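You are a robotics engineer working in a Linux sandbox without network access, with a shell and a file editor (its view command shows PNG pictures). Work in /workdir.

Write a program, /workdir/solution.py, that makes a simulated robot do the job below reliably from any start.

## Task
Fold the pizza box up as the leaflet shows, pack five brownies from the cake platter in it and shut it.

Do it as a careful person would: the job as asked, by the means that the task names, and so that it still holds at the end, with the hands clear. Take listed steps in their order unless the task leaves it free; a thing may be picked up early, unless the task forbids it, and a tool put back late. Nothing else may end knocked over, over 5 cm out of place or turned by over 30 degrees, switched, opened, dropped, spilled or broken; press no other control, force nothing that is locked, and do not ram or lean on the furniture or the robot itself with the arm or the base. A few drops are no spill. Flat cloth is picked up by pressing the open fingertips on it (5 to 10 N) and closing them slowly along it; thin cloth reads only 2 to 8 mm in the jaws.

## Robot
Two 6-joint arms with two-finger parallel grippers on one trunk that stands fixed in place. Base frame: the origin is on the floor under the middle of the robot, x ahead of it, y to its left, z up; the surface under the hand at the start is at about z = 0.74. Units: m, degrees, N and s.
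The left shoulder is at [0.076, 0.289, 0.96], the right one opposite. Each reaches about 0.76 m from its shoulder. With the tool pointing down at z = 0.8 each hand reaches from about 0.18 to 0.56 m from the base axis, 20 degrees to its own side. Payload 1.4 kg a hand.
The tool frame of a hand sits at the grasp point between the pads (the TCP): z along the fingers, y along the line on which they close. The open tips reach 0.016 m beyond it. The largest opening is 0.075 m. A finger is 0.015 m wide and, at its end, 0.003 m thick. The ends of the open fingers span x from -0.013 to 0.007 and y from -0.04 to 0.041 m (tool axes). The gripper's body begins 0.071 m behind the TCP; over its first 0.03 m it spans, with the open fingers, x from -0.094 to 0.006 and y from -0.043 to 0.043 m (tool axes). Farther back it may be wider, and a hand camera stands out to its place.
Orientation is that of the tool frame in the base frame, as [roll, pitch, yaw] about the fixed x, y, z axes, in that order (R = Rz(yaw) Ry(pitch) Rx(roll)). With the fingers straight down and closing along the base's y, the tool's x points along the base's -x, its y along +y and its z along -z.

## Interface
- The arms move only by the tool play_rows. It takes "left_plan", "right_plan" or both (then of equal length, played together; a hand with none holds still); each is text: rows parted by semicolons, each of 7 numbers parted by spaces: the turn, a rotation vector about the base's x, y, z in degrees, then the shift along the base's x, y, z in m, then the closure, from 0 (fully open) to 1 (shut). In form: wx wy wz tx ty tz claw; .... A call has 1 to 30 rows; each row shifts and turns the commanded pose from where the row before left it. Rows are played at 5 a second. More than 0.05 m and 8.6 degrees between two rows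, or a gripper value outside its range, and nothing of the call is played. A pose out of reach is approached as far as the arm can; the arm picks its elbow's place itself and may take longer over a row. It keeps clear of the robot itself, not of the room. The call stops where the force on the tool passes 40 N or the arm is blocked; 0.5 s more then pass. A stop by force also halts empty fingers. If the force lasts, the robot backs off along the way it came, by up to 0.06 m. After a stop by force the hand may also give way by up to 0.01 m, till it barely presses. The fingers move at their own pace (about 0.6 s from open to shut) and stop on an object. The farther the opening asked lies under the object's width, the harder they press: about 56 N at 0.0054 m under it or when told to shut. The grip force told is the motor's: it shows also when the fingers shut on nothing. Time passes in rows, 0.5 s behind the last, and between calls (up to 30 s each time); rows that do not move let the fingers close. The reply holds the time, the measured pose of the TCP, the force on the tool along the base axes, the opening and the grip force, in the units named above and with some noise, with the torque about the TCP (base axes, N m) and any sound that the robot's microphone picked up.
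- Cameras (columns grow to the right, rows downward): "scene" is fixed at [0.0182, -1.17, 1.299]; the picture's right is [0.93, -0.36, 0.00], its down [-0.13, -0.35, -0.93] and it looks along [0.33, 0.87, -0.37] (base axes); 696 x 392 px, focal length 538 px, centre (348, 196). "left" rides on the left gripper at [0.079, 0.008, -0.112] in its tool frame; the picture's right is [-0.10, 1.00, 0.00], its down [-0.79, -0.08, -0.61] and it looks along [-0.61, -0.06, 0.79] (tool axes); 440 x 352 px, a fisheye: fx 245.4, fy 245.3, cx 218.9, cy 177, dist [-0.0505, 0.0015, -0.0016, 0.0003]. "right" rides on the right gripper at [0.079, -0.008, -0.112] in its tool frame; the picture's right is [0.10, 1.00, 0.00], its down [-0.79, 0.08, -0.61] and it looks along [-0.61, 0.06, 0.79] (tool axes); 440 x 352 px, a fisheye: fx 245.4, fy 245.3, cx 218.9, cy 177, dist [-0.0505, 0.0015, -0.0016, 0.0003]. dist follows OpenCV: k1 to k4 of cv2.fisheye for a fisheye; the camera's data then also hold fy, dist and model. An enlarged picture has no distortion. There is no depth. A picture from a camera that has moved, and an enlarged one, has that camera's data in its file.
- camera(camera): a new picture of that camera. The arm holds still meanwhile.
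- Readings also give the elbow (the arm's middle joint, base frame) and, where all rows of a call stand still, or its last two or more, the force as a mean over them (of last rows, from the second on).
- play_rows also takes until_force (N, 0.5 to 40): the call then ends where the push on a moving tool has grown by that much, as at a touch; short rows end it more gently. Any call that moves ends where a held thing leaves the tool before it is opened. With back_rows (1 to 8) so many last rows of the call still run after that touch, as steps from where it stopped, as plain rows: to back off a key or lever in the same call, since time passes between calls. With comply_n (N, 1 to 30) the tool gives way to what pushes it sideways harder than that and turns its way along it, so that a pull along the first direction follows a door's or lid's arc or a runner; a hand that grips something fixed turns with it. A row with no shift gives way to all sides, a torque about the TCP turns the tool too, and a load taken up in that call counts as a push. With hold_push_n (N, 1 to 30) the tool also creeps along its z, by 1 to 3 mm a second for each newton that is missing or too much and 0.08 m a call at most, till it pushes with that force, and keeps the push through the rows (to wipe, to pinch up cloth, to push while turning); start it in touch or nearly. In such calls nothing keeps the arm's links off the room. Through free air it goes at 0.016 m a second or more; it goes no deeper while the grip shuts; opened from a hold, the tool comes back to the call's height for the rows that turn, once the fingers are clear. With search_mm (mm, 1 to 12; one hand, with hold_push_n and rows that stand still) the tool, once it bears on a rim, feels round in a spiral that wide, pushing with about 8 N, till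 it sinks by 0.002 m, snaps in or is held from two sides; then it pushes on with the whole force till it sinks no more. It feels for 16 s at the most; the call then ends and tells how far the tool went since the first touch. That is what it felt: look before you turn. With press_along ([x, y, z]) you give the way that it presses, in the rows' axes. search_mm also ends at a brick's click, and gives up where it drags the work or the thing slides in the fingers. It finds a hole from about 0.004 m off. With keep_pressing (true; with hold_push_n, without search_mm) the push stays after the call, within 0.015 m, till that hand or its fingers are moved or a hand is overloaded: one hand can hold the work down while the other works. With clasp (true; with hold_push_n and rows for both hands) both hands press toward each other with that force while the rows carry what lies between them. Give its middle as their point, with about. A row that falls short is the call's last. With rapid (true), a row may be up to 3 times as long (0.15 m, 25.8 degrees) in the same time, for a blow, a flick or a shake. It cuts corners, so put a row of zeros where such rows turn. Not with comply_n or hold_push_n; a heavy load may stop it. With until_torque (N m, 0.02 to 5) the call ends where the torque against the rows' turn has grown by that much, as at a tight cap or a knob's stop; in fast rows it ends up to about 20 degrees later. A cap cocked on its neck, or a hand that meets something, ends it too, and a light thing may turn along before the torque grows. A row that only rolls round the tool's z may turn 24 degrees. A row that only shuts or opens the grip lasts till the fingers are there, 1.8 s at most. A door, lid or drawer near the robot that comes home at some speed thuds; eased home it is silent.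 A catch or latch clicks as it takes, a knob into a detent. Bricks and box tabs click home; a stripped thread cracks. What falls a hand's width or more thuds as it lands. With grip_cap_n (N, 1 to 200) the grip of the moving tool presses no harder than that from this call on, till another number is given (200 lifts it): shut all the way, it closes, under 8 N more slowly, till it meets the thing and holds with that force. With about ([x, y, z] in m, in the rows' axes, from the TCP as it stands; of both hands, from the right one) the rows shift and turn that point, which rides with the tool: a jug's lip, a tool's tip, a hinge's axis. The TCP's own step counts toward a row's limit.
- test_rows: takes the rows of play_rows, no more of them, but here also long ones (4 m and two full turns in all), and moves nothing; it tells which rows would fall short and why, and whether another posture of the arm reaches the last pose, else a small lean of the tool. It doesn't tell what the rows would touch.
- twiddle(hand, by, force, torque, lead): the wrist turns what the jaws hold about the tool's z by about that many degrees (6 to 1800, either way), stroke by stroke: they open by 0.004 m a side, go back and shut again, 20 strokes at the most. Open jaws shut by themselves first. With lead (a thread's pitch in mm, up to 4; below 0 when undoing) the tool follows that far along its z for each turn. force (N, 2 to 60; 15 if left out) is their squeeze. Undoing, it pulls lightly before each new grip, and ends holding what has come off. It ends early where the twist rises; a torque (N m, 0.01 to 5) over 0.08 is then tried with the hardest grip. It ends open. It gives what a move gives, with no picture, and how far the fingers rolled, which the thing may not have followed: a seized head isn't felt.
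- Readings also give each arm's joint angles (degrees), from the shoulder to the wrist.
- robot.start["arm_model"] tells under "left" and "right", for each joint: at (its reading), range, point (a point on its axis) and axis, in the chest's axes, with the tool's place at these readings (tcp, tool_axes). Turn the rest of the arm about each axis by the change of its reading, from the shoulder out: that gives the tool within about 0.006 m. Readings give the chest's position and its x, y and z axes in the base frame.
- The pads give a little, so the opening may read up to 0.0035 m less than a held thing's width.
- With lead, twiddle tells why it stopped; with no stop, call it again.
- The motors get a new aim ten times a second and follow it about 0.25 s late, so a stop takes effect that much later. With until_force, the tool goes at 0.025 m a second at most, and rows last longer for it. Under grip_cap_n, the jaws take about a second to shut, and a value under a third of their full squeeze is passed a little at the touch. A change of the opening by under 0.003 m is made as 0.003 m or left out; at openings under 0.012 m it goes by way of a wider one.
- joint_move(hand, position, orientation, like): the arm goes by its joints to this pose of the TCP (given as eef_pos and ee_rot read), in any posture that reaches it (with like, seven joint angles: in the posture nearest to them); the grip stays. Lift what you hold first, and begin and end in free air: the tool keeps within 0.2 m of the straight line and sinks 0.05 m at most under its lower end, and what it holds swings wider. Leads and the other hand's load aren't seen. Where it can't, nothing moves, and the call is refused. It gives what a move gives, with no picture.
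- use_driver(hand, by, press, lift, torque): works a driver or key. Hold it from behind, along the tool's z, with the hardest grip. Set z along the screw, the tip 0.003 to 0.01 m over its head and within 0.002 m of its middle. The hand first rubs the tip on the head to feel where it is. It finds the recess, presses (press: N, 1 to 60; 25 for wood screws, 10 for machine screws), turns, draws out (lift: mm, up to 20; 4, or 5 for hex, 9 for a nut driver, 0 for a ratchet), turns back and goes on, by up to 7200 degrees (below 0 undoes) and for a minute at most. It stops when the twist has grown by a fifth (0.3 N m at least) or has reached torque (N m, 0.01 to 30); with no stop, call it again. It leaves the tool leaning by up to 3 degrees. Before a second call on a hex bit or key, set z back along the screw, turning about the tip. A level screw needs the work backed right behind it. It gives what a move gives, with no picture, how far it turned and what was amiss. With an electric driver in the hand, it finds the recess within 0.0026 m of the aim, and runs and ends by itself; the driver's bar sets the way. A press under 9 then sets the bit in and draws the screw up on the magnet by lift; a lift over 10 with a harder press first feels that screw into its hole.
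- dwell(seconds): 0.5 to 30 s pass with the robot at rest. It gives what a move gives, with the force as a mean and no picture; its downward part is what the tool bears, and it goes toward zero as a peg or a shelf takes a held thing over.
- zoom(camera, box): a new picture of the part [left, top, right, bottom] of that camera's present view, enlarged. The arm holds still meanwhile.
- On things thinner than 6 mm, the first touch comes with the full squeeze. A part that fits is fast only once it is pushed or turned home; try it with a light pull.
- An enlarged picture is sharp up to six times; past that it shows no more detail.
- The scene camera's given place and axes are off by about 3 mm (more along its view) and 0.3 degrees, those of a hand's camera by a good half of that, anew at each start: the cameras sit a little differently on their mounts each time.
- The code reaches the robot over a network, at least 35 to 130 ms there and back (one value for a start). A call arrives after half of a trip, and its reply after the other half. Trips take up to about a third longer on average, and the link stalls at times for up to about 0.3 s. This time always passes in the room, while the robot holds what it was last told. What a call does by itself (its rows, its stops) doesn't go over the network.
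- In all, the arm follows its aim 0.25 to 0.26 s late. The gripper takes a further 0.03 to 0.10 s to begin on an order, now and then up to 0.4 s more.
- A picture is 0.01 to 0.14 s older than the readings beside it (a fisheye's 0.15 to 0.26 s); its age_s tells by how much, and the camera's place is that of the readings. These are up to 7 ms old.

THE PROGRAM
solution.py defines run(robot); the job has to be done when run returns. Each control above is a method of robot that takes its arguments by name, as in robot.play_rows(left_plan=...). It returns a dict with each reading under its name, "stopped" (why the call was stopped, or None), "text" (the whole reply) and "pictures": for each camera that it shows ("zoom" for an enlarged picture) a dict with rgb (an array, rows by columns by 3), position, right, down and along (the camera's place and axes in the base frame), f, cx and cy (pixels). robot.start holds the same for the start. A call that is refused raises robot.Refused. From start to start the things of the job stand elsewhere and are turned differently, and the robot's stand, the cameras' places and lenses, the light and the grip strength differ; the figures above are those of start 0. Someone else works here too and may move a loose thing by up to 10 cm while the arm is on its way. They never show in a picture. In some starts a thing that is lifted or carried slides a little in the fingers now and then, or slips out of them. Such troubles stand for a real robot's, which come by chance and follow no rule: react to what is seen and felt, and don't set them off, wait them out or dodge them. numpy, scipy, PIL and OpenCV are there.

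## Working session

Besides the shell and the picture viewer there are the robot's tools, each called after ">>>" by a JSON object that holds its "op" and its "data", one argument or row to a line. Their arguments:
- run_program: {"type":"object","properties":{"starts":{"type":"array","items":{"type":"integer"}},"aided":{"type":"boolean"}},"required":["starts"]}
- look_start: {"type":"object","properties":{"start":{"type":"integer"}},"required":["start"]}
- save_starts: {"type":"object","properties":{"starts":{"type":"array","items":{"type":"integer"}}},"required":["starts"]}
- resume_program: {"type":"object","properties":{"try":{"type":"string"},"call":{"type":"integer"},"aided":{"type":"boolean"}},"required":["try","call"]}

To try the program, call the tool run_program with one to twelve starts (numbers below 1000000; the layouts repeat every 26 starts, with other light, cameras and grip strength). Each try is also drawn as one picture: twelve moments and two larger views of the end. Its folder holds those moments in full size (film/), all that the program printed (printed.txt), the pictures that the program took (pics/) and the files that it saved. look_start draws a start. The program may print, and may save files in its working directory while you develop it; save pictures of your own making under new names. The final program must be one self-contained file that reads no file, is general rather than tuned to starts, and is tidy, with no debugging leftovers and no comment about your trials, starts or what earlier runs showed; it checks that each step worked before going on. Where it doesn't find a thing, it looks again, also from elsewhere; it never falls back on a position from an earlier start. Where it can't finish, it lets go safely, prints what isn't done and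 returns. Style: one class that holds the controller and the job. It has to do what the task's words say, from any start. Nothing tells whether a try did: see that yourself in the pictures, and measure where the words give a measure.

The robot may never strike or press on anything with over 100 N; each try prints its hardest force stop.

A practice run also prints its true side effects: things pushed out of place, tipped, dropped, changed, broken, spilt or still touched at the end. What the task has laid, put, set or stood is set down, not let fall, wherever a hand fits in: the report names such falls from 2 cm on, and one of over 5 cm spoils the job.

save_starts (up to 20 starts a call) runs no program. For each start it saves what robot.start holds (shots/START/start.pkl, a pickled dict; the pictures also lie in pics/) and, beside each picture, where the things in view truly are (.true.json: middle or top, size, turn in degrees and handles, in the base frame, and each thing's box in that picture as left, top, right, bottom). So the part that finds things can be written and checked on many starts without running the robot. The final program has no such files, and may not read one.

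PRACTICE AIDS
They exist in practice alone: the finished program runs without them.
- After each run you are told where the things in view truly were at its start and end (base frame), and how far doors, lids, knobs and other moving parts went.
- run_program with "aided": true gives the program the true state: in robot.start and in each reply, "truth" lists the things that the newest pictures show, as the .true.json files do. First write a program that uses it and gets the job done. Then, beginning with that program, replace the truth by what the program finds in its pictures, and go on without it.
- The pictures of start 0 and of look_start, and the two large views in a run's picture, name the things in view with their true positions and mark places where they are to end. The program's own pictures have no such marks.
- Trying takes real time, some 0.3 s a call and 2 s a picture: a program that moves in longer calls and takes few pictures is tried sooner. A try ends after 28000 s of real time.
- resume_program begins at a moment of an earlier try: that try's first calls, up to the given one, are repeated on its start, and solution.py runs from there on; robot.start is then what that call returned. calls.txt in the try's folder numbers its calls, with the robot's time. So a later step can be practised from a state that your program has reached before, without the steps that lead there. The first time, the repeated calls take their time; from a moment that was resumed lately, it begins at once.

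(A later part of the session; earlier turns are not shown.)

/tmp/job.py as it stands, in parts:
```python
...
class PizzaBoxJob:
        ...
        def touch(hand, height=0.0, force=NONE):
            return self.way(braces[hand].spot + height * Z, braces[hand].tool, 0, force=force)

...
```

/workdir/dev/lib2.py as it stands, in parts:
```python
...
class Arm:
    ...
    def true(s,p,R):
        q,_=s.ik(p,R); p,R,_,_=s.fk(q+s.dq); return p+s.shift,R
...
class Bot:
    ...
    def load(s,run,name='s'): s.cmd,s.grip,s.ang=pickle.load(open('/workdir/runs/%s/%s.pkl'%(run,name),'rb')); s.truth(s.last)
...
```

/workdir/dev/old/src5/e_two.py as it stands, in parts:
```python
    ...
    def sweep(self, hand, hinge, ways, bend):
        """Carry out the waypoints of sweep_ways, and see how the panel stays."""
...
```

>>> {"op": "run_program", "data": {
  "starts": [1,4,6,20,13],
  "aided": true
}}

```text
start 1: the program ran to its end; ended at 143 s after 94 calls; force stops 0; side effects: bake box back is still touched; picture: runs/035_start1/film.png
truly, at the start (base frame, m): pizza box middle [0.325, -0.022, 0.741], turned 175.0 degrees; brownie middle [0.565, 0.005, 0.757], turned -91.0 degrees; pizza box inside top [0.325, -0.024, 0.743], turned 175.0 degrees; brownie middle [0.564, 0.083, 0.757], turned -92.0 degrees; brownie middle [0.566, -0.072, 0.757], turned -88.0 degrees; brownie middle [0.566, 0.16, 0.757], turned -87.0 degrees; brownie middle [0.565, -0.15, 0.757], turned -87.0 degrees; pizza box inner wall middle [0.341, 0.162, 0.741], turned to 0.0 degrees (shut 90.0, open 0.0); pizza box wall top middle [0.338, 0.133, 0.741], turned to -0.0 degrees (shut 90.0, open 0.0); pizza box front wall middle [0.336, 0.105, 0.741], turned to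 -0.0 degrees (shut 90.0, open 0.0); pizza box left front ear middle [0.457, 0.094, 0.741], turned to -0.0 degrees (shut 90.0, open 0.0); pizza box right front ear middle [0.214, 0.115, 0.741], turned to -0.0 degrees (shut 90.0, open 0.0); pizza box back wall middle [0.314, -0.149, 0.741], turned to -0.0 degrees (shut 90.0, open 0.0); pizza box lid middle [0.304, -0.27, 0.741], turned to 0.0 degrees (shut 90.0, open 0.0); pizza box right back ear middle [0.193, -0.138, 0.741], turned to 0.0 degrees (shut 90.0, open 0.0); pizza box left back ear middle [0.436, -0.159, 0.741], turned to 0.0 degrees (shut 90.0, open 0.0)
truly, at the end (base frame, m): pizza box middle [0.333, 0.032, 0.742], turned 177.0 degrees; brownie middle [0.565, 0.005, 0.757], turned -91.0 degrees; pizza box inside top [0.333, 0.03, 0.743], turned 177.0 degrees; brownie middle [0.564, 0.083, 0.757], turned -92.0 degrees; brownie middle [0.566, -0.072, 0.757], turned -88.0 degrees; brownie middle [0.566, 0.16, 0.757], turned -87.0 degrees; brownie middle [0.565, -0.15, 0.757], turned -87.0 degrees; pizza box back wall middle [0.328, -0.095, 0.741], turned to -0.0 degrees (shut 90.0, open 0.0); pizza box right back ear middle [0.206, -0.09, 0.742], turned to 0.0 degrees (shut 90.0, open 0.0); pizza box lid middle [0.322, -0.217, 0.742], turned to 0.0 degrees (shut 90.0, open 0.0); pizza box right lid wing middle [0.21, -0.216, 0.742], turned to 0.1 degrees (shut 90.0, open 0.0); pizza box left front ear middle [0.461, 0.154, 0.742], turned to 0.0 degrees (shut 90.0, open 0.0); pizza box left side middle [0.455, 0.026, 0.742], turned to 0.0 degrees (shut 90.0, open 0.0); pizza box front wall middle [0.339, 0.159, 0.742], turned to 0.0 degrees (shut 90.0, open 0.0); pizza box right side middle [0.211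, 0.037, 0.742], turned to 0.0 degrees (shut 90.0, open 0.0); pizza box left back ear middle [0.449, -0.1, 0.742], turned to 0.0 degrees (shut 90.0, open 0.0)
truly, parts that move: pizza box inner wall turns from 90 (shut) to 0 (open) degrees: 0 at the start, 0 to 0 on the way, -0 at the end; pizza box wall top turns from 90 (shut) to 0 (open) degrees: -0 at the start, -0 to 0.2 on the way, 0.2 at the end; pizza box front wall turns from 90 (shut) to 0 (open) degrees: -0 at the start, -0 to -0 on the way, 0 at the end; pizza box left front ear turns from 90 (shut) to 0 (open) degrees: -0 at the start, -0 to -0 on the way, 0 at the end; pizza box right front ear turns from 90 (shut) to 0 (open) degrees: -0 at the start, -0 to -0 on the way, 0 at the end; pizza box back wall turns from 90 (shut) to 0 (open) degrees: -0 at the start, -0 to -0 on the way, -0 at the end; pizza box lid turns from 90 (shut) to 0 (open) degrees: 0 at the start, 0 to 0 on the way, 0 at the end; pizza box right back ear turns from 90 (shut) to 0 (open) degrees: 0 at the start, 0 to 0 on the way, 0 at the end
GIVEUP the far side does not stay up
MARK end #94 t143

start 4: the program ran to its end; ended at 158 s after 96 calls; force stops 0; side effects: bake box is still touched; picture: runs/035_start4/film.png
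truly, at the start (base frame, m): pizza box middle [0.474, 0.182, 0.741], turned 177.0 degrees; brownie middle [0.665, -0.1, 0.757], turned -87.0 degrees; pizza box inside top [0.474, 0.181, 0.743], turned 177.0 degrees; brownie middle [0.666, -0.022, 0.757], turned -88.0 degrees; brownie middle [0.665, 0.055, 0.757], turned -91.0 degrees; brownie middle [0.664, 0.133, 0.757], turned -92.0 degrees; brownie middle [0.666, 0.21, 0.757], turned -87.0 degrees; pizza box right side middle [0.352, 0.188, 0.741], turned to 0.0 degrees (shut 90.0, open 0.0); pizza box right back ear middle [0.346, 0.062, 0.741], turned to 0.0 degrees (shut 90.0, open 0.0); pizza box right front ear middle [0.359, 0.316, 0.741], turned to -0.0 degrees (shut 90.0, open 0.0); pizza box back wall middle [0.468, 0.055, 0.741], turned to -0.0 degrees (shut 90.0, open 0.0); pizza box front wall middle [0.48, 0.309, 0.741], turned to -0.0 degrees (shut 90.0, open 0.0); pizza box right lid wing middle [0.35, -0.065, 0.741], turned to 0.0 degrees (shut 90.0, open 0.0); pizza box wall top middle [0.482, 0.338, 0.741], turned to -0.0 degrees (shut 90.0, open 0.0); pizza box inner wall middle [0.483, 0.367, 0.741], turned to 0.0 degrees (shut 90.0, open 0.0); pizza box lid flap middle [0.456, -0.184, 0.741], turned to 0.0 degrees (shut 90.0, open 0.0)
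truly, at the end (base frame, m): pizza box middle [0.432, 0.16, 0.741], turned -169.0 degrees; brownie middle [0.665, -0.1, 0.757], turned -87.0 degrees; pizza box inside top [0.432, 0.158, 0.743], turned -169.0 degrees; brownie middle [0.666, -0.022, 0.757], turned -88.0 degrees; brownie middle [0.665, 0.055, 0.757], turned -91.0 degrees; brownie middle [0.664, 0.133, 0.757], turned -92.0 degrees; brownie middle [0.666, 0.21, 0.757], turned -87.0 degrees; pizza box back wall middle [0.456, 0.035, 0.742], turned to 0.0 degrees (shut 90.0, open 0.0); pizza box right back ear middle [0.336, 0.012, 0.742], turned to 0.0 degrees (shut 90.0, open 0.0); pizza box right side middle [0.312, 0.137, 0.742], turned to 0.0 degrees (shut 90.0, open 0.0); pizza box left front ear middle [0.528, 0.308, 0.742], turned to 0.0 degrees (shut 90.0, open 0.0); pizza box left side middle [0.552, 0.183, 0.742], turned to 0.2 degrees (shut 90.0, open 0.0); pizza box front wall middle [0.408, 0.285, 0.742], turned to 0.0 degrees (shut 90.0, open 0.0); pizza box wall top middle [0.403, 0.313, 0.742], turned to 0.1 degrees (shut 90.0, open 0.0); pizza box lid middle [0.479, -0.085, 0.742], turned to -0.0 degrees (shut 90.0, open 0.0); pizza box right lid wing middle [0.37, -0.11, 0.742], turned to 0.1 degrees (shut 90.0, open 0.0)
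truly, parts that move: pizza box right side turns from 90 (shut) to 0 (open) degrees: 0 at the start, 0 to 0 on the way, 0 at the end; pizza box right back ear turns from 90 (shut) to 0 (open) degrees: 0 at the start, 0 to 0 on the way, 0 at the end; pizza box right front ear turns from 90 (shut) to 0 (open) degrees: -0 at the start, -0 to -0 on the way, 0 at the end; pizza box back wall turns from 90 (shut) to 0 (open) degrees: -0 at the start, -0.1 to 0.1 on the way, 0 at the end; pizza box front wall turns from 90 (shut) to 0 (open) degrees: -0 at the start, -0 to -0 on the way, 0 at the end; pizza box right lid wing turns from 90 (shut) to 0 (open) degrees: 0 at the start, 0 to 0.1 on the way, 0.1 at the end; pizza box wall top turns from 90 (shut) to 0 (open) degrees: -0 at the start, -0 to 0.1 on the way, 0.1 at the end; pizza box inner wall turns from 90 (shut) to 0 (open) degrees: 0 at the start, 0 to 0 on the way, -0 at the end
GIVEUP the far side does not stay up
MARK end #96 t158

start 6: the program ran to its end; ended at 289 s after 175 calls; force stops 0; side effects: none; picture: runs/035_start6/film.png
truly, at the start (base frame, m): pizza box middle [0.28, -0.1, 0.741], turned -169.0 degrees; brownie middle [0.515, -0.095, 0.757], turned -91.0 degrees; pizza box inside top [0.28, -0.102, 0.743], turned -169.0 degrees; brownie middle [0.514, -0.017, 0.757], turned -92.0 degrees; brownie middle [0.516, 0.06, 0.757], turned -87.0 degrees; brownie middle [0.515, -0.25, 0.757], turned -87.0 degrees; brownie middle [0.516, -0.172, 0.757], turned -88.0 degrees; pizza box back wall middle [0.305, -0.225, 0.741], turned to -0.0 degrees (shut 90.0, open 0.0); pizza box lid middle [0.329, -0.344, 0.741], turned to 0.0 degrees (shut 90.0, open 0.0); pizza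 box right back ear middle [0.185, -0.248, 0.741], turned to 0.0 degrees (shut 90.0, open 0.0); pizza box right lid wing middle [0.219, -0.37, 0.741], turned to 0.0 degrees (shut 90.0, open 0.0); pizza box left back ear middle [0.424, -0.2, 0.741], turned to 0.0 degrees (shut 90.0, open 0.0); pizza box left lid wing middle [0.439, -0.326, 0.741], turned to 0.0 degrees (shut 90.0, open 0.0); pizza box right side middle [0.16, -0.124, 0.741], turned to 0.0 degrees (shut 90.0, open 0.0); pizza box left side middle [0.4, -0.076, 0.741], turned to 0.0 degrees (shut 90.0, open 0.0); pizza box lid flap middle [0.351, -0.46, 0.741], turned to 0.0 degrees (shut 90.0, open 0.0)
truly, at the end (base frame, m): pizza box middle [0.381, 0.076, 0.742], turned 170.0 degrees; brownie middle [0.515, -0.095, 0.757], turned -91.0 degrees; pizza box inside top [0.381, 0.075, 0.743], turned 170.0 degrees; brownie middle [0.514, -0.017, 0.757], turned -92.0 degrees; brownie middle [0.516, 0.06, 0.757], turned -87.0 degrees; brownie middle [0.515, -0.25, 0.757], turned -87.0 degrees; brownie middle [0.516, -0.172, 0.757], turned -88.0 degrees; pizza box right side middle [0.284, 0.094, 0.767], turned to 84.5 degrees (shut 90.0, open 0.0); pizza box right front ear middle [0.297, 0.22, 0.766], turned to -19.3 degrees (shut 90.0, open 0.0); pizza box right back ear middle [0.252, -0.027, 0.766], turned to -19.2 degrees (shut 90.0, open 0.0); pizza box front wall middle [0.404, 0.202, 0.742], turned to 2.2 degrees (shut 90.0, open 0.0); pizza box left side middle [0.484, 0.058, 0.766], turned to 72.1 degrees (shut 90.0, open 0.0); pizza box back wall middle [0.358, -0.049, 0.741], turned to -0.0 degrees (shut 90.0, open 0.0); pizza box wall top middle [0.409, 0.23, 0.744], turned to 0.0 degrees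 (shut 90.0, open 0.0); pizza box lid flap middle [0.315, -0.284, 0.742], turned to 0.0 degrees (shut 90.0, open 0.0); pizza box inner wall middle [0.415, 0.258, 0.745], turned to 0.2 degrees (shut 90.0, open 0.0)
truly, parts that move: pizza box back wall turns from 90 (shut) to 0 (open) degrees: -0 at the start, -0.2 to 10.4 on the way, -0 at the end; pizza box lid turns from 90 (shut) to 0 (open) degrees: 0 at the start, 0 to 0.1 on the way, 0 at the end; pizza box right back ear turns from 90 (shut) to 0 (open) degrees: 0 at the start, -31.4 to 9.8 on the way, -19.2 at the end; pizza box right lid wing turns from 90 (shut) to 0 (open) degrees: 0 at the start, 0 to 0.1 on the way, 0.1 at the end; pizza box left back ear turns from 90 (shut) to 0 (open) degrees: 0 at the start, -19.2 to 9.3 on the way, -5.2 at the end; pizza box left lid wing turns from 90 (shut) to 0 (open) degrees: 0 at the start, 0 to 0.1 on the way, 0 at the end; pizza box right side turns from 90 (shut) to 0 (open) degrees: 0 at the start, 0 to 148.8 on the way, 84.5 at the end; pizza box left side turns from 90 (shut) to 0 (open) degrees: 0 at the start, 0 to 145.1 on the way, 72.1 at the end
MARK far side #90 t145 fBE=-5 fS=84 fFE=-5 FW=2
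MARK near side #175 t289 nBE=-19 fBE=-5 nS=84 fS=72 fFE=-6 FW=2 nFE=-19
MARK end #175 t289 nBE=-19 fBE=-5 nS=84 fS=72 fFE=-6 FW=2 nFE=-19

start 20: the program ran to its end; ended at 39 s after 31 calls; force stops 0; side effects: none; picture: runs/035_start20/film.png
truly, at the start (base frame, m): pizza box middle [0.376, 0.053, 0.741], turned -179.0 degrees; brownie middle [0.615, -0.15, 0.757], turned -87.0 degrees; pizza box inside top [0.376, 0.051, 0.743], turned -179.0 degrees; brownie middle [0.616, 0.16, 0.757], turned -87.0 degrees; brownie middle [0.616, -0.072, 0.757], turned -88.0 degrees; brownie middle [0.614, 0.083, 0.757], turned -92.0 degrees; brownie middle [0.615, 0.005, 0.757], turned -91.0 degrees; pizza box right front ear middle [0.251, 0.178, 0.741], turned to -0.0 degrees (shut 90.0, open 0.0); pizza box front wall middle [0.373, 0.18, 0.741], turned to -0.0 degrees (shut 90.0, open 0.0); pizza box wall top middle [0.373, 0.209, 0.741], turned to -0.0 degrees (shut 90.0, open 0.0); pizza box right side middle [0.254, 0.05, 0.741], turned to 0.0 degrees (shut 90.0, open 0.0); pizza box inner wall middle [0.372, 0.237, 0.741], turned to 0.0 degrees (shut 90.0, open 0.0); pizza box lid flap middle [0.382, -0.314, 0.741], turned to 0.0 degrees (shut 90.0, open 0.0); pizza box left front ear middle [0.495, 0.182, 0.741], turned to -0.0 degrees (shut 90.0, open 0.0); pizza box left side middle [0.498, 0.055, 0.741], turned to 0.0 degrees (shut 90.0, open 0.0); pizza box right back ear middle [0.256, -0.076, 0.741], turned to 0.0 degrees (shut 90.0, open 0.0)
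truly, at the end (base frame, m): pizza box middle [0.339, 0.015, 0.742], turned -177.0 degrees; brownie middle [0.615, -0.15, 0.757], turned -87.0 degrees; pizza box inside top [0.339, 0.014, 0.743], turned -177.0 degrees; brownie middle [0.616, 0.16, 0.757], turned -87.0 degrees; brownie middle [0.616, -0.072, 0.757], turned -88.0 degrees; brownie middle [0.614, 0.083, 0.757], turned -92.0 degrees; brownie middle [0.615, 0.005, 0.757], turned -91.0 degrees; pizza box lid middle [0.351, -0.234, 0.741], turned to 0.0 degrees (shut 90.0, open 0.0); pizza box front wall middle [0.333, 0.143, 0.741], turned to 0.0 degrees (shut 90.0, open 0.0); pizza box wall top middle [0.332, 0.171, 0.742], turned to 0.1 degrees (shut 90.0, open 0.0); pizza box inner wall middle [0.33, 0.2, 0.742], turned to -0.0 degrees (shut 90.0, open 0.0); pizza box right lid wing middle [0.239, -0.242, 0.742], turned to 0.0 degrees (shut 90.0, open 0.0); pizza box lid flap middle [0.356, -0.351, 0.742], turned to 0.0 degrees (shut 90.0, open 0.0); pizza box right front ear middle [0.211, 0.137, 0.742], turned to 0.0 degrees (shut 90.0, open 0.0); pizza box left lid wing middle [0.463, -0.232, 0.742], turned to 0.0 degrees (shut 90.0, open 0.0); pizza box back wall middle [0.345, -0.112, 0.742], turned to -0.0 degrees (shut 90.0, open 0.0)
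truly, parts that move: pizza box right front ear turns from 90 (shut) to 0 (open) degrees: -0 at the start, -0 to -0 on the way, 0 at the end; pizza box front wall turns from 90 (shut) to 0 (open) degrees: -0 at the start, -0 to -0 on the way, 0 at the end; pizza box wall top turns from 90 (shut) to 0 (open) degrees: -0 at the start, -0 to 0.1 on the way, 0.1 at the end; pizza box right side turns from 90 (shut) to 0 (open) degrees: 0 at the start, 0 to 0 on the way, 0 at the end; pizza box inner wall turns from 90 (shut) to 0 (open) degrees: 0 at the start, 0 to 0 on the way, -0 at the end; pizza box lid flap turns from 90 (shut) to 0 (open) degrees: 0 at the start, 0 to 0 on the way, 0 at the end; pizza box left front ear turns from 90 (shut) to 0 (open) degrees: -0 at the start, -0 to -0 on the way, 0 at the end; pizza box left side turns from 90 (shut) to 0 (open) degrees: 0 at the start, 0 to 0 on the way, 0 at the end
GIVEUP there is no place on the table where the box can be worked on
MARK end #31 t39

start 13: the program ran to its end; ended at 169 s after 106 calls; force stops 1, the hardest at 40 N; side effects: bake box is still touched; picture: runs/035_start13/film.png
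truly, at the start (base frame, m): pizza box middle [0.476, -0.11, 0.741], turned 174.0 degrees; brownie middle [0.716, -0.172, 0.757], turned -88.0 degrees; pizza box inside top [0.475, -0.112, 0.743], turned 174.0 degrees; brownie middle [0.714, -0.017, 0.757], turned -92.0 degrees; brownie middle [0.715, -0.25, 0.757], turned -87.0 degrees; brownie middle [0.716, 0.06, 0.757], turned -87.0 degrees; brownie middle [0.715, -0.095, 0.757], turned -91.0 degrees; pizza box right back ear middle [0.342, -0.224, 0.741], turned to 0.0 degrees (shut 90.0, open 0.0); pizza box right side middle [0.354, -0.098, 0.741], turned to 0.0 degrees (shut 90.0, open 0.0); pizza box right lid wing middle [0.339, -0.351, 0.741], turned to 0.0 degrees (shut 90.0, open 0.0); pizza box back wall middle [0.463, -0.237, 0.741], turned to -0.0 degrees (shut 90.0, open 0.0); pizza box right front ear middle [0.367, 0.029, 0.741], turned to -0.0 degrees (shut 90.0, open 0.0); pizza box lid middle [0.451, -0.358, 0.741], turned to 0.0 degrees (shut 90.0, open 0.0); pizza box inner wall middle [0.494, 0.074, 0.741], turned to 0.0 degrees (shut 90.0, open 0.0); pizza box wall top middle [0.491, 0.045, 0.741], turned to -0.0 degrees (shut 90.0, open 0.0); pizza box front wall middle [0.488, 0.017, 0.741], turned to -0.0 degrees (shut 90.0, open 0.0)
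truly, at the end (base frame, m): pizza box middle [0.437, 0.096, 0.741], turned -172.0 degrees; brownie middle [0.716, -0.172, 0.757], turned -88.0 degrees; pizza box inside top [0.437, 0.094, 0.743], turned -172.0 degrees; brownie middle [0.714, -0.017, 0.757], turned -92.0 degrees; brownie middle [0.715, -0.25, 0.757], turned -87.0 degrees; brownie middle [0.716, 0.06, 0.757], turned -87.0 degrees; brownie middle [0.715, -0.095, 0.757], turned -91.0 degrees; pizza box back wall middle [0.455, -0.03, 0.742], turned to 0.0 degrees (shut 90.0, open 0.0); pizza box right back ear middle [0.335, -0.047, 0.742], turned to 0.5 degrees (shut 90.0, open 0.0); pizza box right side middle [0.316, 0.078, 0.742], turned to 0.1 degrees (shut 90.0, open 0.0); pizza box left front ear middle [0.54, 0.239, 0.742], turned to 0.0 degrees (shut 90.0, open 0.0); pizza box left side middle [0.558, 0.113, 0.742], turned to 0.4 degrees (shut 90.0, open 0.0); pizza box front wall middle [0.419, 0.222, 0.742], turned to 0.0 degrees (shut 90.0, open 0.0); pizza box wall top middle [0.415, 0.25, 0.742], turned to 0.1 degrees (shut 90.0, open 0.0); pizza box lid middle [0.473, -0.151, 0.742], turned to -0.0 degrees (shut 90.0, open 0.0); pizza box right lid wing middle [0.362, -0.171, 0.742], turned to 0.1 degrees (shut 90.0, open 0.0)
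truly, parts that move: pizza box right back ear turns from 90 (shut) to 0 (open) degrees: 0 at the start, 0 to 0.5 on the way, 0.5 at the end; pizza box right side turns from 90 (shut) to 0 (open) degrees: 0 at the start, 0 to 0.1 on the way, 0.1 at the end; pizza box right lid wing turns from 90 (shut) to 0 (open) degrees: 0 at the start, 0 to 0.1 on the way, 0.1 at the end; pizza box back wall turns from 90 (shut) to 0 (open) degrees: -0 at the start, -0.1 to 0.1 on the way, 0 at the end; pizza box right front ear turns from 90 (shut) to 0 (open) degrees: -0 at the start, -0 to 0.1 on the way, 0 at the end; pizza box lid turns from 90 (shut) to 0 (open) degrees: 0 at the start, -0.1 to 0 on the way, -0 at the end; pizza box inner wall turns from 90 (shut) to 0 (open) degrees: 0 at the start, 0 to 0 on the way, 0 at the end; pizza box wall top turns from 90 (shut) to 0 (open) degrees: -0 at the start, -0 to 0.2 on the way, 0.1 at the end
GIVEUP the far side does not stay up
MARK end #106 t168
```

```bash
cd /workdir; for s in 1 4; do echo == $s; grep -E "PLAN|crease|stroke|brace" runs/035_start$s/log.txt | cut -c1-170 | sed -n 1,30p; done
```

```text
== 1
PLAN m18 place- r far side -0.04 [90.  0.  0.] 168 [-20.  80.] [ 45. -18.   0.] cpu0.9
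#18 t27 brace:828  |l -21,80,23 w0.0 g39 F1,1,1 
#19 t29 brace:829  |l -21,80,4 w0.0 g40 F1,-1,24 
#21 t30 crease:935  |r 156,-40,12 w75.1 g0 F-0,-0,1 
#22 t32 crease:935  |r 153,-42,0 w75.1 g0 F-2,-2,5 
#23 t34 stroke:1087 B322,-23,-7.0  |r 98,-50,20 w75.1 g0 F1,-0,-0 |l -15,80,5 w0.0 g40 F-3,2,28 
#24 t36 stroke:1087  |r 33,-53,20 w75.1 g0 F1,1,-0 |l -15,80,6 w0.0 g40 F-2,1,28 
#25 t38 stroke:1087  |r 6,-55,5 w74.5 g0 F1,2,20 |l -16,80,5 w0.0 g39 F-2,0,27 
#26 t40 crease:937  |r 102,-41,39 w75.1 g0 F-2,-2,1 |l -18,80,4 w0.0 g39 F-0,-0,26 
#27 t42 crease:938  |r 105,-40,107 w75.1 g0 F-0,-0,-0 
#28 t42 crease:942  SEE r ok 0.89 102  est 307,-22,-5.9 fS~27(0)±4
PLAN m19 place- r far side -0.04 [90.  0.  0.] 168 [-20.  80.] [ 45. -18.   0.] cpu1.2
#31 t46 crease:935  |r 151,-41,32 w75.1 g0 F-0,1,1 
#32 t47 crease:935  |r 151,-40,6 w75.1 g0 F1,-0,-1 
#33 t50 stroke:1087 B318,-24,-8.0  |r 93,-47,21 w75.1 g0 F2,1,-0 |l -19,79,6 w0.0 g39 F-4,-1,28 
#34 t52 stroke:1087  |r 8,-57,6 w75.1 g0 F0,-0,-0 |l -19,80,5 w0.0 g39 F-5,0,26 
#35 t54 stroke:1087 B318,-24,-9.0  |r 10,-54,5 w74.5 g0 F2,2,20 |l -18,79,6 w0.0 g40 F-2,0,27 
#36 t55 crease:937 B318,-24,-8.0  |r 103,-41,39 w75.1 g0 F-1,-2,1 |l -22,80,4 w0.0 g40 F-0,0,27 
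#37 t56 crease:938  |r 107,-39,106 w75.1 g0 F0,1,-1 
#38 t56 crease:942  SEE r ok 0.61 72  est 305,-22,-7.4 fS~61(0)±17
PLAN m19 place- r far side -0.04 [90.  0.  0.] 168 [-20.  80.] [ 45. -18.   0.] cpu1.1
#41 t61 crease:935 B318,-24,-9.0  |r 150,-42,29 w75.1 g0 F-1,1,0 
#42 t62 crease:935  |r 150,-40,8 w75.1 g0 F-1,-0,-0 
#43 t65 stroke:1087 B316,-25,-10.0  |r 93,-47,22 w75.1 g0 F1,2,1 |l -18,79,6 w0.0 g39 F-3,1,28 
#44 t67 stroke:1087  |r 10,-56,6 w75.1 g0 F3,2,3 |l -19,79,5 w0.0 g39 F-5,-1,26 
#45 t69 stroke:1087  |r 10,-56,4 w74.5 g0 F1,1,20 |l -18,78,5 w0.0 g39 F-2,0,26 
#46 t71 crease:937  |r 103,-41,38 w75.1 g0 F-2,-1,0 |l -22,79,5 w0.0 g39 F-1,1,26 
#47 t72 crease:938  |r 107,-38,108 w75.1 g0 F1,2,-0 
#48 t72 crease:942  SEE r FAIL 0.53 69 anew est 305,-22,-7.4 fS~78(0)±8
#50 t76 crease:942  |r 25,-106,218 w75.1 g0 F0,-0,-0  right hand out of reach, approached as far as the arm can: row 5 (row 5: joint 4 at its end (1 is at the shoulder); 
== 4
PLAN m-43 place- l far side 0.04 [90.  0.  0.] 168 [-60. -40.] [-45.   0.   0.] cpu0.5
PLAN m-1 place[420. 150.   6.] l far side 0.075 [-90.   0.   0.] 168 [-60. -80.] [0. 0. 0.] cpu1.2
PLAN m-2 place- l far side 0.075 [90.  0.  0.] 168 [-60. -80.] [-45.   0.   0.] cpu0.4
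PLAN m-2 place- l far side 0.075 [90.  0.  0.] 168 [-60. -80.] [-45.   0.   0.] cpu0.9
#26 t37 brace:828  |r -59,-78,29 w0.0 g41 F-0,1,1 
#27 t40 brace:829  |r -62,-80,3 w0.0 g41 F1,1,24 
#29 t41 crease:935  |l 158,75,11 w74.5 g0 F1,1,1 
#30 t43 crease:935  |l 155,76,0 w74.5 g0 F0,-0,4 
#31 t45 stroke:1087 B423,159,6.0  |l 97,79,13 w74.5 g0 F2,1,-1 |r -62,-78,4 w0.0 g41 F-2,-1,25 
#32 t48 stroke:1087  |l 21,80,12 w74.5 g0 F3,1,-1 |r -62,-78,4 w0.0 g41 F-2,-1,25 
#33 t50 stroke:1087  |l -1,82,3 w73.9 g0 F1,1,23 |r -63,-79,3 w0.0 g41 F-1,0,24 
#34 t51 crease:937  |l 102,74,36 w74.5 g0 F-3,0,-0 |r -65,-77,3 w0.0 g41 F1,1,24 
#35 t53 crease:938  |l 104,74,105 w74.5 g0 F-1,0,-0 
#36 t53 crease:942  SEE l ok 0.95 127  est 429,155,5.3 fS~-2(0)±3
PLAN m-2 place- l far side 0.075 [90.  0.  0.] 168 [-60. -80.] [-45.   0.   0.] cpu0.6
PLAN m-2 place- l far side 0.075 [90.  0.  0.] 168 [-60. -80.] [-45.   0.   0.] cpu1.3
#39 t58 crease:935  |l 156,76,10 w74.5 g0 F0,0,0 
#40 t60 crease:935  |l 152,76,-1 w74.5 g0 F-1,-0,4 
#41 t62 stroke:1087 B417,163,9.0  |l 92,79,16 w74.5 g0 F3,-1,-1 |r -63,-79,3 w0.0 g42 F-3,-1,24 
#42 t64 stroke:1087  |l 19,80,14 w74.5 g0 F2,0,-1 |r -64,-79,4 w0.0 g41 F-3,-1,24 
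#43 t66 stroke:1087  |l -7,84,3 w73.9 g0 F2,0,22 |r -63,-79,3 w0.0 g41 F-2,1,24 
#44 t68 crease:937  |l 100,77,37 w74.5 g0 F-3,1,1 |r -64,-79,3 w0.0 g41 F0,1,24 
#45 t70 crease:938  |l 101,76,107 w74.5 g0 F-1,-0,-1 
#46 t70 crease:942  SEE l ok 0.93 125  est 422,159,8.4 fS~-2(0)±3
PLAN m1 place- l far side 0.075 [-90.   0.   0.] 168 [-60. -80.] [-45.   0.   0.] cpu0.8
PLAN m-5 place[444. 150.   6.] l far side 0.075 [90.  0.  0.] 168 [-60. -80.] [-45.   0.   0.] cpu1.3
PLAN m-1 place- l far side 0.075 [90.  0.  0.] 168 [-60. -80.] [-45.   0.   0.] cpu0.5
PLAN m-1 place- l far side 0.075 [90.  0.  0.] 168 [-60. -80.] [-45.   0.   0.] cpu1.1
#55 t89 brace:828  |r -59,-77,26 w0.0 g37 F1,0,0 
#56 t91 brace:829  |r -62,-80,4 w0.0 g37 F-0,-0,27 
```

```bash
cd /workdir; echo == 6; grep -E "PLAN|crease|stroke|SLIDE" runs/035_start6/log.txt | grep -v "crease:93[46]" | cut -c1-190 | sed -n 1,45p; echo; tail -12 runs/035_start20/log.txt | cut -c1-170
```

```text
== 6
PLAN m1 place- r far side 0 [90.  0.  0.] 168 [-20. -40.] [-90.   0. -18.] cpu1.1
PLAN m16 place[289.   0.   0.] l far side 0.04 [-90.   0.   0.] 168 [ -20. -125.] [-45.   0.   0.] cpu3.3
SLIDE to 289,0,0
PLAN m16 place- l far side 0.04 [-90.   0.   0.] 168 [ -20. -125.] [-45.   0.   0.] cpu1.1
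#30 t46 crease:935  |l 154,39,12 w74.9 g0 F0,-1,1 
#31 t48 crease:935  |l 155,41,-3 w74.9 g0 F-1,-0,6 
#32 t50 stroke:1087 B283,-18,7.0 tilt8 BW=8 fS=4 nBE=7 fBE=7 |l 132,51,21 w74.9 g0 F5,-0,-1 |r -20,-130,3 w0.0 g43 F-3,-2,24 
#33 t53 stroke:1087 B279,-18,8.0 tilt10 BW=10 fS=10 nBE=10 FW=4 fBE=9 WT=1 |l 126,50,34 w74.9 g1 F15,3,-1 |r -21,-129,3 w0.0 g43 F-3,0,25 
#34 t55 stroke:1087 B271,-18,10.0 BW=-0 fS=7 nBE=1 FW=2 fBE=1 WT=-0 |l 113,57,4 w74.9 g1 F15,5,13 |r -22,-130,3 w0.0 g44 F-1,0,26 
#35 t56 crease:937 B254,-23,16.0 fS=1 |l 104,44,39 w74.9 g0 F-1,3,0 |r -29,-134,3 w0.0 g44 F1,-1,25 
#36 t58 crease:938  |l 107,43,107 w74.9 g0 F-0,0,-0 
#37 t58 crease:942  SEE l FAIL 0.12 13 anew est 282,-15,3.0 FW~0(2)±0 fS~47(1)±24
#39 t62 crease:942  |l 42,137,226 w74.9 g0 F2,-1,1  left hand out of reach, approached as far as the arm can: row 6 (row 6: joint 4 at its end (1 is at the shoulder); short by 0.019 m and 10
#40 t63 crease:942  |l 38,139,226 w74.9 g0 F1,-1,0  left hand out of reach, approached as far as the arm can: row 1 (row 1: joint 4 at its end (1 is at the shoulder); short by 0.009 m and 5.
#41 t64 crease:942  |l 38,140,226 w74.9 g0 F2,-1,0  left hand out of reach, approached as far as the arm can: row 1 (row 1: joint 4 at its end (1 is at the shoulder); short by 0.007 m and 5.
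#42 t64 crease:942  SEE l ok 0.88 177 anew est 242,-21,17.1 FW~0(2)±0 fS~7(1)±5
PLAN m6 place- l far side 0 [-90.   0.   0.] 168 [ -20. -125.] [-45.  18.   0.] cpu0.9
PLAN m6 place- l far side 0 [-90.   0.   0.] 168 [ -20. -125.] [-45.  18.   0.] cpu2.9
#47 t76 crease:935  |l 156,1,12 w74.9 g0 F0,1,0 
#48 t77 crease:935  |l 153,2,-2 w74.9 g0 F-1,1,6 
#49 t79 stroke:1087 B250,-24,17.0 fS=19 |l 140,3,17 w74.9 g0 F7,-2,-3 |r -23,-124,4 w0.0 g44 F-4,-1,26 
#50 t82 stroke:1087 fS=120 fFE=-2 nS=2 |l 74,2,35 w74.9 g0 F5,0,2 |r -22,-124,4 w0.0 g44 F-3,1,25 
#51 t84 stroke:1087 fS=143 fBE=-12 fFE=-12 |l 60,1,23 w74.9 g0 F3,1,26 |r -22,-124,4 w0.0 g43 F-2,1,24 
#52 t86 crease:937 fS=78 fBE=-2 fFE=-3 |l 105,4,38 w74.9 g0 F-1,1,0 |r -21,-123,4 w0.0 g44 F1,0,25 
#53 t87 crease:938 fS=76 |l 106,2,104 w74.9 g0 F1,1,-0 
#54 t87 crease:942  SEE l ok 0.75 76  est 238,-23,18.2 FW~0(2)±0 fS~75(76)±1 fFE~-0(-3)±0 fBE~-0(-2)±0 nS~0(2)±0
PLAN m5 place- l far side 0 [-90.   0.   0.] 168 [ -20. -125.] [-45.  18.   0.] cpu0.9
PLAN m5 place- l far side 0 [-90.   0.   0.] 168 [ -20. -125.] [-45.  18.   0.] cpu3.4
#57 t94 crease:935  |l 118,0,65 w74.9 g0 F-1,-0,-0 
#58 t95 crease:935  |l 117,1,60 w74.9 g0 F-0,-0,0 
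#59 t97 crease:935  |l 119,1,39 w74.9 g0 F-1,0,0 
#60 t99 stroke:1087 fS=126 |l 77,3,29 w74.9 g0 F4,-1,-1 |r -23,-124,4 w0.0 g43 F-4,1,25 
#61 t101 stroke:1087 fS=142 fBE=-10 fFE=-10 |l 69,0,22 w74.9 g1 F4,-0,23 |r -22,-124,4 w0.0 g43 F-3,1,25 
#62 t103 crease:937 fS=80 fBE=-2 fFE=-3 |l 109,-1,41 w74.9 g0 F0,0,0 |r -21,-123,4 w0.0 g44 F1,0,26 
#63 t104 crease:938 nS=1 |l 110,1,107 w74.9 g0 F1,0,-1 
#64 t104 crease:942  SEE l ok 0.69 75  est 239,-23,18.5 FW~0(2)±0 fS~78(80)±1 fFE~-0(-3)±0 fBE~-0(-2)±0
PLAN m3 place- l far side 0 [-90.   0.   0.] 168 [ -20. -125.] [-45.  18.   0.] cpu1.1
PLAN m17 place[301.  50.   0.] l far side 0 [-90.   0.   0.] 168 [ -20. -125.] [-45.  18.   0.] cpu4.3
SLIDE to 301,50,0
PLAN m17 place- l far side 0.04 [-90.   0.   0.] 168 [ -20. -125.] [-45.   0.   0.] cpu0.8
#82 t135 crease:935  |l 117,39,62 w74.9 g0 F-0,-1,1 
#83 t137 crease:935  |l 115,41,37 w74.9 g0 F-0,0,0 
#84 t139 stroke:1087 fS=130 |l 71,42,30 w74.9 g0 F4,-1,0 |r -20,-126,3 w0.0 g44 F-3,-1,26 
#85 t141 stroke:1087 fS=143 fBE=-12 fFE=-12 |l 63,40,21 w74.9 g0 F2,0,23 |r -19,-126,4 w0.0 g44 F0,-2,27 
#86 t142 crease:937 fS=144 fFE=-16 fBE=-17 |l 64,40,22 w74.9 g0 F2,-0,18 |r -19,-125,4 w0.0 g44 F-0,-0,27  left hand out of reach, approached as far as the arm can: row 1 (row 1: the arm wou

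#24 t31 slide_box:865  |l -1,129,31 w0.0 g39 F0,-0,1 |r 1,-240,28 w0.0 g39 F0,1,0 
#25 t32 slide_box:866  |l 1,131,1 w0.0 g38 F0,-0,9 |r -0,-240,5 w0.0 g39 F-0,-1,14 
#26 t34 slide_box:876 B340,17,3.0  |l -2,129,1 w0.0 g38 F3,1,5 |r 4,-241,5 w0.0 g39 F5,4,13 
#27 t35 slide_box:881 B339,15,3.0  |l -3,128,1 w0.0 g39 F3,1,7 |r -0,-244,5 w0.0 g38 F4,2,9 
#28 t36 slide_box:881  |l -2,127,1 w0.0 g39 F2,0,7 |r -0,-244,5 w0.0 g39 F4,2,11 
#29 t39 slide_box:883  |l -2,91,111 w75.0 g0 F0,0,-1 |r -1,-206,110 w75.0 g0 F-1,-0,-1 
#30 t39 slide_box:887  SEE l ok 0.92 160  est 340,14,1.7 
#31 t39 slide_box:887  SEE r ok 0.99 168  est 351,19,3.8 
PLAN m-16 place- l far side 0.04 [-90.   0.   0.] 168 [-60.  80.] [ 45.   0. -18.] cpu0.6
PLAN m-16 place- l far side 0.04 [-90.   0.   0.] 168 [-60.  80.] [ 45.   0. -18.] cpu1.4
GIVEUP there is no place on the table where the box can be worked on
MARK end #31 t39 
```

```bash
cd /workdir; grep -E "fS=|nS=|MARK" runs/035_start6/log.txt | sed -n 14,70p | sed -E 's/ \|[lr] [-0-9,]+ w0.0 g[0-9]+ F[-0-9,]+//; s/SEE.*//; s/out of reach.*/OOR/' | cut -c1-120; cat runs/035_start6/printed.txt | head
```

```text
#71 t122 slide_box:883 B291,35,6.0 fS=77 |l 85,46,112 w74.9 g0 F0,-0,-0 |r -5,-189,115 w74.9 g0 F1,-0,-1 
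#84 t139 stroke:1087 fS=130 |l 71,42,30 w74.9 g0 F4,-1,0 
#85 t141 stroke:1087 fS=143 fBE=-12 fFE=-12 |l 63,40,21 w74.9 g0 F2,0,23 
#86 t142 crease:937 fS=144 fFE=-16 fBE=-17 |l 64,40,22 w74.9 g0 F2,-0,18  left hand OOR
#88 t144 crease:938 fS=84 fBE=-5 fFE=-5 |l 52,61,62 w74.9 g0 F-0,1,-1 
MARK far side #90 t145 fBE=-5 fS=84 fFE=-5 FW=2
#108 t178 park:706 fS=72 |l -75,382,223 w74.6 g0 F0,0,-1 
#115 t190 stroke:1087 B362,95,-3.0 nS=14 |r -142,-10,11 w74.9 g0 F-6,-1,-4 
#116 t193 stroke:1087 nS=122 |r -71,-6,34 w74.9 g0 F-4,-1,1 
#117 t194 stroke:1087 nS=138 nBE=-6 nFE=-6 |r -61,-5,27 w74.9 g0 F-5,-0,6  right hand OOR
#118 t196 crease:937 nS=79 nFE=-1 nBE=-1 |r -104,-1,30 w74.9 g0 F1,2,0 
#119 t197 crease:938 nS=74 |r -104,-1,92 w74.9 g0 F-0,-0,-1  right hand OOR
#137 t225 stroke:1087 nS=125 |l -75,71,38 w74.9 g1 F-4,1,1 
#138 t227 stroke:1087 nBE=-13 nFE=-13 nS=144 |l -62,69,26 w74.9 g2 F-7,-1,32 
#139 t228 crease:937 nFE=-4 nBE=-4 nS=84 |l -104,72,38 w74.6 g0 F1,-0,-1 
#140 t230 crease:938 nS=80 |l -105,74,109 w74.6 g0 F0,0,-1 
#151 t248 stroke:1087 nS=133 |r -68,-41,31 w74.9 g1 F-4,-3,1 
#152 t250 stroke:1087 nFE=-31 nS=149 nBE=-31 |r -60,-40,22 w74.9 g0 F-6,-2,22 
#153 t252 crease:937 nS=87 nFE=-19 nBE=-19 |r -103,-40,36 w74.9 g0 F0,0,-0 
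#154 t253 crease:938 nS=84 |r -102,-38,108 w74.9 g0 F0,-0,0 
#169 t281 stroke:1087 B381,76,-10.0 nS=106 |l -50,66,42 w74.9 g0 F-2,-0,2 
#170 t283 stroke:1087 nFE=-24 nS=147 nBE=-24 |l -28,62,21 w74.6 g0 F-2,1,19 
#171 t284 crease:937 nFE=-19 nS=84 nBE=-19 |l -101,76,42 w74.9 g0 F2,-0,-1 
MARK near side #175 t289 nBE=-19 fBE=-5 nS=84 fS=72 fFE=-6 FW=2 nFE=-19
MARK end #175 t289 nBE=-19 fBE=-5 nS=84 fS=72 fFE=-6 FW=2 nFE=-19
MARK far side #90 t145 fBE=-5 fS=84 fFE=-5 FW=2
MARK near side #175 t289 nBE=-19 fBE=-5 nS=84 fS=72 fFE=-6 FW=2 nFE=-19
MARK end #175 t289 nBE=-19 fBE=-5 nS=84 fS=72 fFE=-6 FW=2 nFE=-19
```

```bash
cd /workdir; sed -n '/MARK far side/,/^#11[0-4] /p' runs/035_start6/log.txt | cut -c1-175; python3 - <<'EOF'
import pickle
for p in pickle.load(open('/workdir/runs/035_start6/pics.pkl','rb')): print(p['n'],round(p['reading']['time_s']),p['ang'].get('far side'),p['ang'].get('near side'),end=' | ')
EOF
```

```text
MARK far side #90 t145 fBE=-5 fS=84 fFE=-5 FW=2
PLAN m-36 place- r near side -0.075 [-90.   0.   0.] 168 [ 20. -80.] [-45.   0.   0.] cpu0.7
PLAN m-2 place[349. 100.  -6.] r near side -0.04 [90.  0.  0.] 168 [60. 80.] [90.  0.  0.] cpu2.0
SLIDE to 349,100,-6
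#91 t150 let_go:838  |r -14,-122,102 w0.0 g44 F1,-1,-1 
#92 t152 slide_box:865  |l 38,133,29 w0.0 g44 F0,1,1 |r 2,-240,30 w0.0 g44 F0,0,1 
#93 t154 slide_box:866 FW=0 |l 40,131,0 w0.0 g44 F-1,1,7 |r 1,-240,3 w0.0 g44 F2,-0,11 
#94 t157 slide_box:876 B355,90,-5.0 fFE=-8 |l 62,138,-2 w0.0 g44 F-2,-0,5 |r 5,-231,3 w0.0 g44 F-2,-3,7 
#95 t158 slide_box:881  |l 62,136,-2 w0.0 g45 F1,1,5 |r 6,-231,3 w0.0 g44 F0,-3,9 
#96 t159 slide_box:881 B343,90,-3.0 fFE=-6 |l 26,134,-2 w0.0 g44 F2,1,6 |r 2,-232,3 w0.0 g44 F0,-0,7 
#97 t161 slide_box:883 B342,90,-3.0 FW=2 |l 28,96,113 w74.6 g0 F-0,0,-1 |r 1,-269,111 w74.6 g0 F-0,-0,-1 
#98 t161 slide_box:887  SEE l ok 0.66 80  est 332,94,-2.9 FW~0(2)±0 fS~80(84)±1 fFE~-0(-6)±0 fBE~-0(-5)±0
#99 t161 slide_box:887  SEE r ok 0.88 122  est 333,94,-2.3 FW~0(2)±0 fS~79(84)±1 fFE~-0(-6)±0 fBE~-0(-5)±0
PLAN m-13 place- l near side 0.04 [90.  0.  0.] 168 [ 20. -40.] [0. 0. 0.] cpu0.6
PLAN m0 place[349. 100.  -6.] r near side -0.04 [90.  0.  0.] 168 [60. 80.] [90.  0.  0.] cpu2.0
SLIDE to 349,100,-6
#100 t166 slide_box:865  |l 0,130,31 w0.0 g46 F-0,0,1 |r -0,-240,30 w0.0 g45 F-1,1,0 
#101 t168 slide_box:866 FW=0 |l -2,131,-1 w0.0 g46 F-0,1,8 |r -1,-240,2 w0.0 g45 F-0,2,10 
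#102 t169 slide_box:876 B358,98,-5.0  |l 6,137,-1 w0.0 g46 F-4,0,6 |r 1,-236,2 w0.0 g45 F-1,-3,7 
#103 t170 slide_box:881  |l 7,135,-1 w0.0 g46 F-2,0,6 |r 1,-236,2 w0.0 g45 F0,-4,8 
#104 t171 slide_box:881  |l 9,134,-1 w0.0 g46 F1,1,6 |r 1,-236,2 w0.0 g44 F0,-2,8 
#105 t173 slide_box:883 FW=2 |l 8,97,111 w74.6 g0 F1,1,-0 |r 2,-198,111 w74.9 g0 F-1,0,-1 
#106 t173 slide_box:887  SEE l ok 0.78 100  est 346,102,-4.9 FW~0(2)±0 fS~79(84)±1 fFE~-0(-6)±0 fBE~-0(-5)±0
#107 t173 slide_box:887  SEE r ok 0.92 133  est 345,102,-4.5 FW~0(2)±0 fS~78(84)±1 fFE~-0(-6)±0 fBE~-0(-5)±0
PLAN m-2 place- r near side 0 [90.  0.  0.] 168 [60. 80.] [ 90. -18.   0.] cpu0.5
PLAN m-2 place- r near side 0 [90.  0.  0.] 168 [60. 80.] [ 90. -18.   0.] cpu1.9
#108 t178 park:706 fS=72 |l -75,382,223 w74.6 g0 F0,0,-1 
#109 t180 arrange:819  |r -155,-0,90 w74.9 g0 F-0,-0,-1 
#110 t183 brace:828  |l 61,78,25 w0.0 g46 F-0,1,0 
5 5 0.0 0.0 | 7 7 0.0 0.0 | 9 10 0.0 0.0 | 13 15 0.0 0.0 | 15 18 0.0 0.0 | 17 21 0.0 0.0 | 24 37 0.0 0.0 | 25 37 0.0 0.0 | 29 45 0.0 0.0 | 37 58 0.9 0.1 | 42 64 0.9 0.1 | 46 74 0.9 0.1 | 54 87 76.2 1.7 | 56 93 76.2 1.7 | 64 104 79.6 1.1 | 72 122 77.2 1.1 | 76 126 77.2 1.1 | 77 126 77.2 1.1 | 81 134 77.2 1.1 | 90 145 83.5 1.1 | 98 161 83.5 1.1 | 99 161 83.5 1.1 | 106 173 83.5 1.1 | 107 173 83.5 1.1 | 112 185 72.1 0.9 | 120 197 72.1 74.0 | 128 212 72.1 74.0 | 129 212 72.1 74.0 | 133 219 72.1 73.8 | 141 230 72.1 79.7 | 147 242 72.1 79.7 | 155 253 72.1 83.8 | 161 265 72.1 83.8 | 165 272 72.1 83.8 | 173 286 72.1 84.5 | 175 289 72.1 84.5 | 
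```

```bash
cd /workdir
python3 - <<'EOF'
import json,glob
T=json.load(open(glob.glob('/workdir/shots/20/**/*scene*.true.json',recursive=True)[0]))['things']
print([(t['name'],t['centre']) for t in T if 'brown' in t['name']])
EOF
grep -E "PLAN|SLIDE" runs/035_start20/log.txt; grep -E "PLAN|OOR|out of" runs/035_start6/log.txt | sed -n 14,40p | cut -c1-60,110-260
```

```text
[('brownie', [0.615, -0.15, 0.757]), ('brownie', [0.616, 0.16, 0.757]), ('brownie', [0.616, -0.072, 0.757]), ('brownie', [0.614, 0.083, 0.757]), ('brownie', [0.615, 0.005, 0.757])]
PLAN m-14 place- l far side -0.04 [90.  0.  0.] 168 [-60. -80.] [-45.   0.   0.] cpu0.5
PLAN m-7 place[339.   0.   6.] l far side 0.04 [-90.   0.   0.] 168 [-60. -40.] [-45.  18.   0.] cpu1.1
SLIDE to 339,0,6
PLAN m-16 place- l far side 0.04 [-90.   0.   0.] 168 [-60.  80.] [ 45.   0. -18.] cpu0.6
PLAN m-16 place- l far side 0.04 [-90.   0.   0.] 168 [-60.  80.] [ 45.   0. -18.] cpu1.4
PLAN m5 place- l far side 0 [-90.   0.   0.] 168 [ -20. -125
PLAN m3 place- l far side 0 [-90.   0.   0.] 168 [ -20. -125
PLAN m17 place[301.  50.   0.] l far side 0 [-90.   0.   0.]
#73 t125 slide_box:887  |l 9,85,222 w74.9 g0 F-0,1,0  left hn: row 6 (row 6: joint 4 at its end (1 is at the shoulder); short by 0.004 m and 2.0 degrees)
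#74 t126 slide_box:887  |l 9,85,222 w74.9 g0 F-0,-0,-1  leftcan: row 1 (row 1: joint 4 at its end (1 is at the shoulder); short by 0.009 m and 5.0 degrees)
#75 t126 slide_box:887  |l 9,84,222 w74.9 g0 F1,-0,0  left hn: row 1 (row 1: joint 4 at its end (1 is at the shoulder); short by 0.01 m and 4.0 degrees)
PLAN m17 place- l far side 0.04 [-90.   0.   0.] 168 [ -20. 
#86 t142 crease:937 fS=144 fFE=-16 fBE=-17 |l 64,40,22 w74.9ft hand out of reach, approached as far as the arm can: row 1 (row 1: the arm would meet the other arm; short by 0.02 m and 3.0 degrees)
#87 t142 crease:938 fFE=-19 fBE=-19 |l 64,40,21 w74.9 g0 F2,as the arm can: row 1 (row 1: the arm would meet the other arm; short by 0.046 m and 6.0 degrees)
PLAN m-36 place- r near side -0.075 [-90.   0.   0.] 168 [ 2
PLAN m-2 place[349. 100.  -6.] r near side -0.04 [90.  0.  0
PLAN m-13 place- l near side 0.04 [90.  0.  0.] 168 [ 20. -4
PLAN m0 place[349. 100.  -6.] r near side -0.04 [90.  0.  0.
PLAN m-2 place- r near side 0 [90.  0.  0.] 168 [60. 80.] [ 
PLAN m-2 place- r near side 0 [90.  0.  0.] 168 [60. 80.] [ 
#117 t194 stroke:1087 nS=138 nBE=-6 nFE=-6 |r -61,-5,27 w74.t hand out of reach, approached as far as the arm can: row 2 (row 2: the arm would meet the other arm; short by 0.005 m and 0.0 degrees)
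#119 t197 crease:938 nS=74 |r -104,-1,92 w74.9 g0 F-0,-0,-1 e arm can: row 2 (row 2: the arm would meet the other arm; short by 0.004 m and 0.0 degrees)
PLAN m-8 place- l near side 0 [ 90. -15.   0.] 168 [-20. -80
PLAN m19 place[337. 100.  -6.] l near side 0.075 [-90.   0. 
PLAN m14 place- l near side 0.075 [-90.   0.   0.] 168 [ -20
PLAN m14 place- r near side -0.04 [90.  0.  0.] 168 [-20.  8
PLAN m14 place- l near side 0.075 [-90.   0.   0.] 168 [ -20
#164 t272 arrange:822  |l -47,-34,230 w74.9 g0 F-2,1,-1  lef can: row 6 (row 6: joint 4 at its end (1 is at the shoulder); short by 0.004 m and 2.0 degrees)
#174 t289 crease:942  |l -45,-36,230 w74.9 g0 F-2,0,-1  leftcan: row 7 (row 7: joint 4 at its end (1 is at the shoulder); short by 0.016 m and 9.0 degrees)
```

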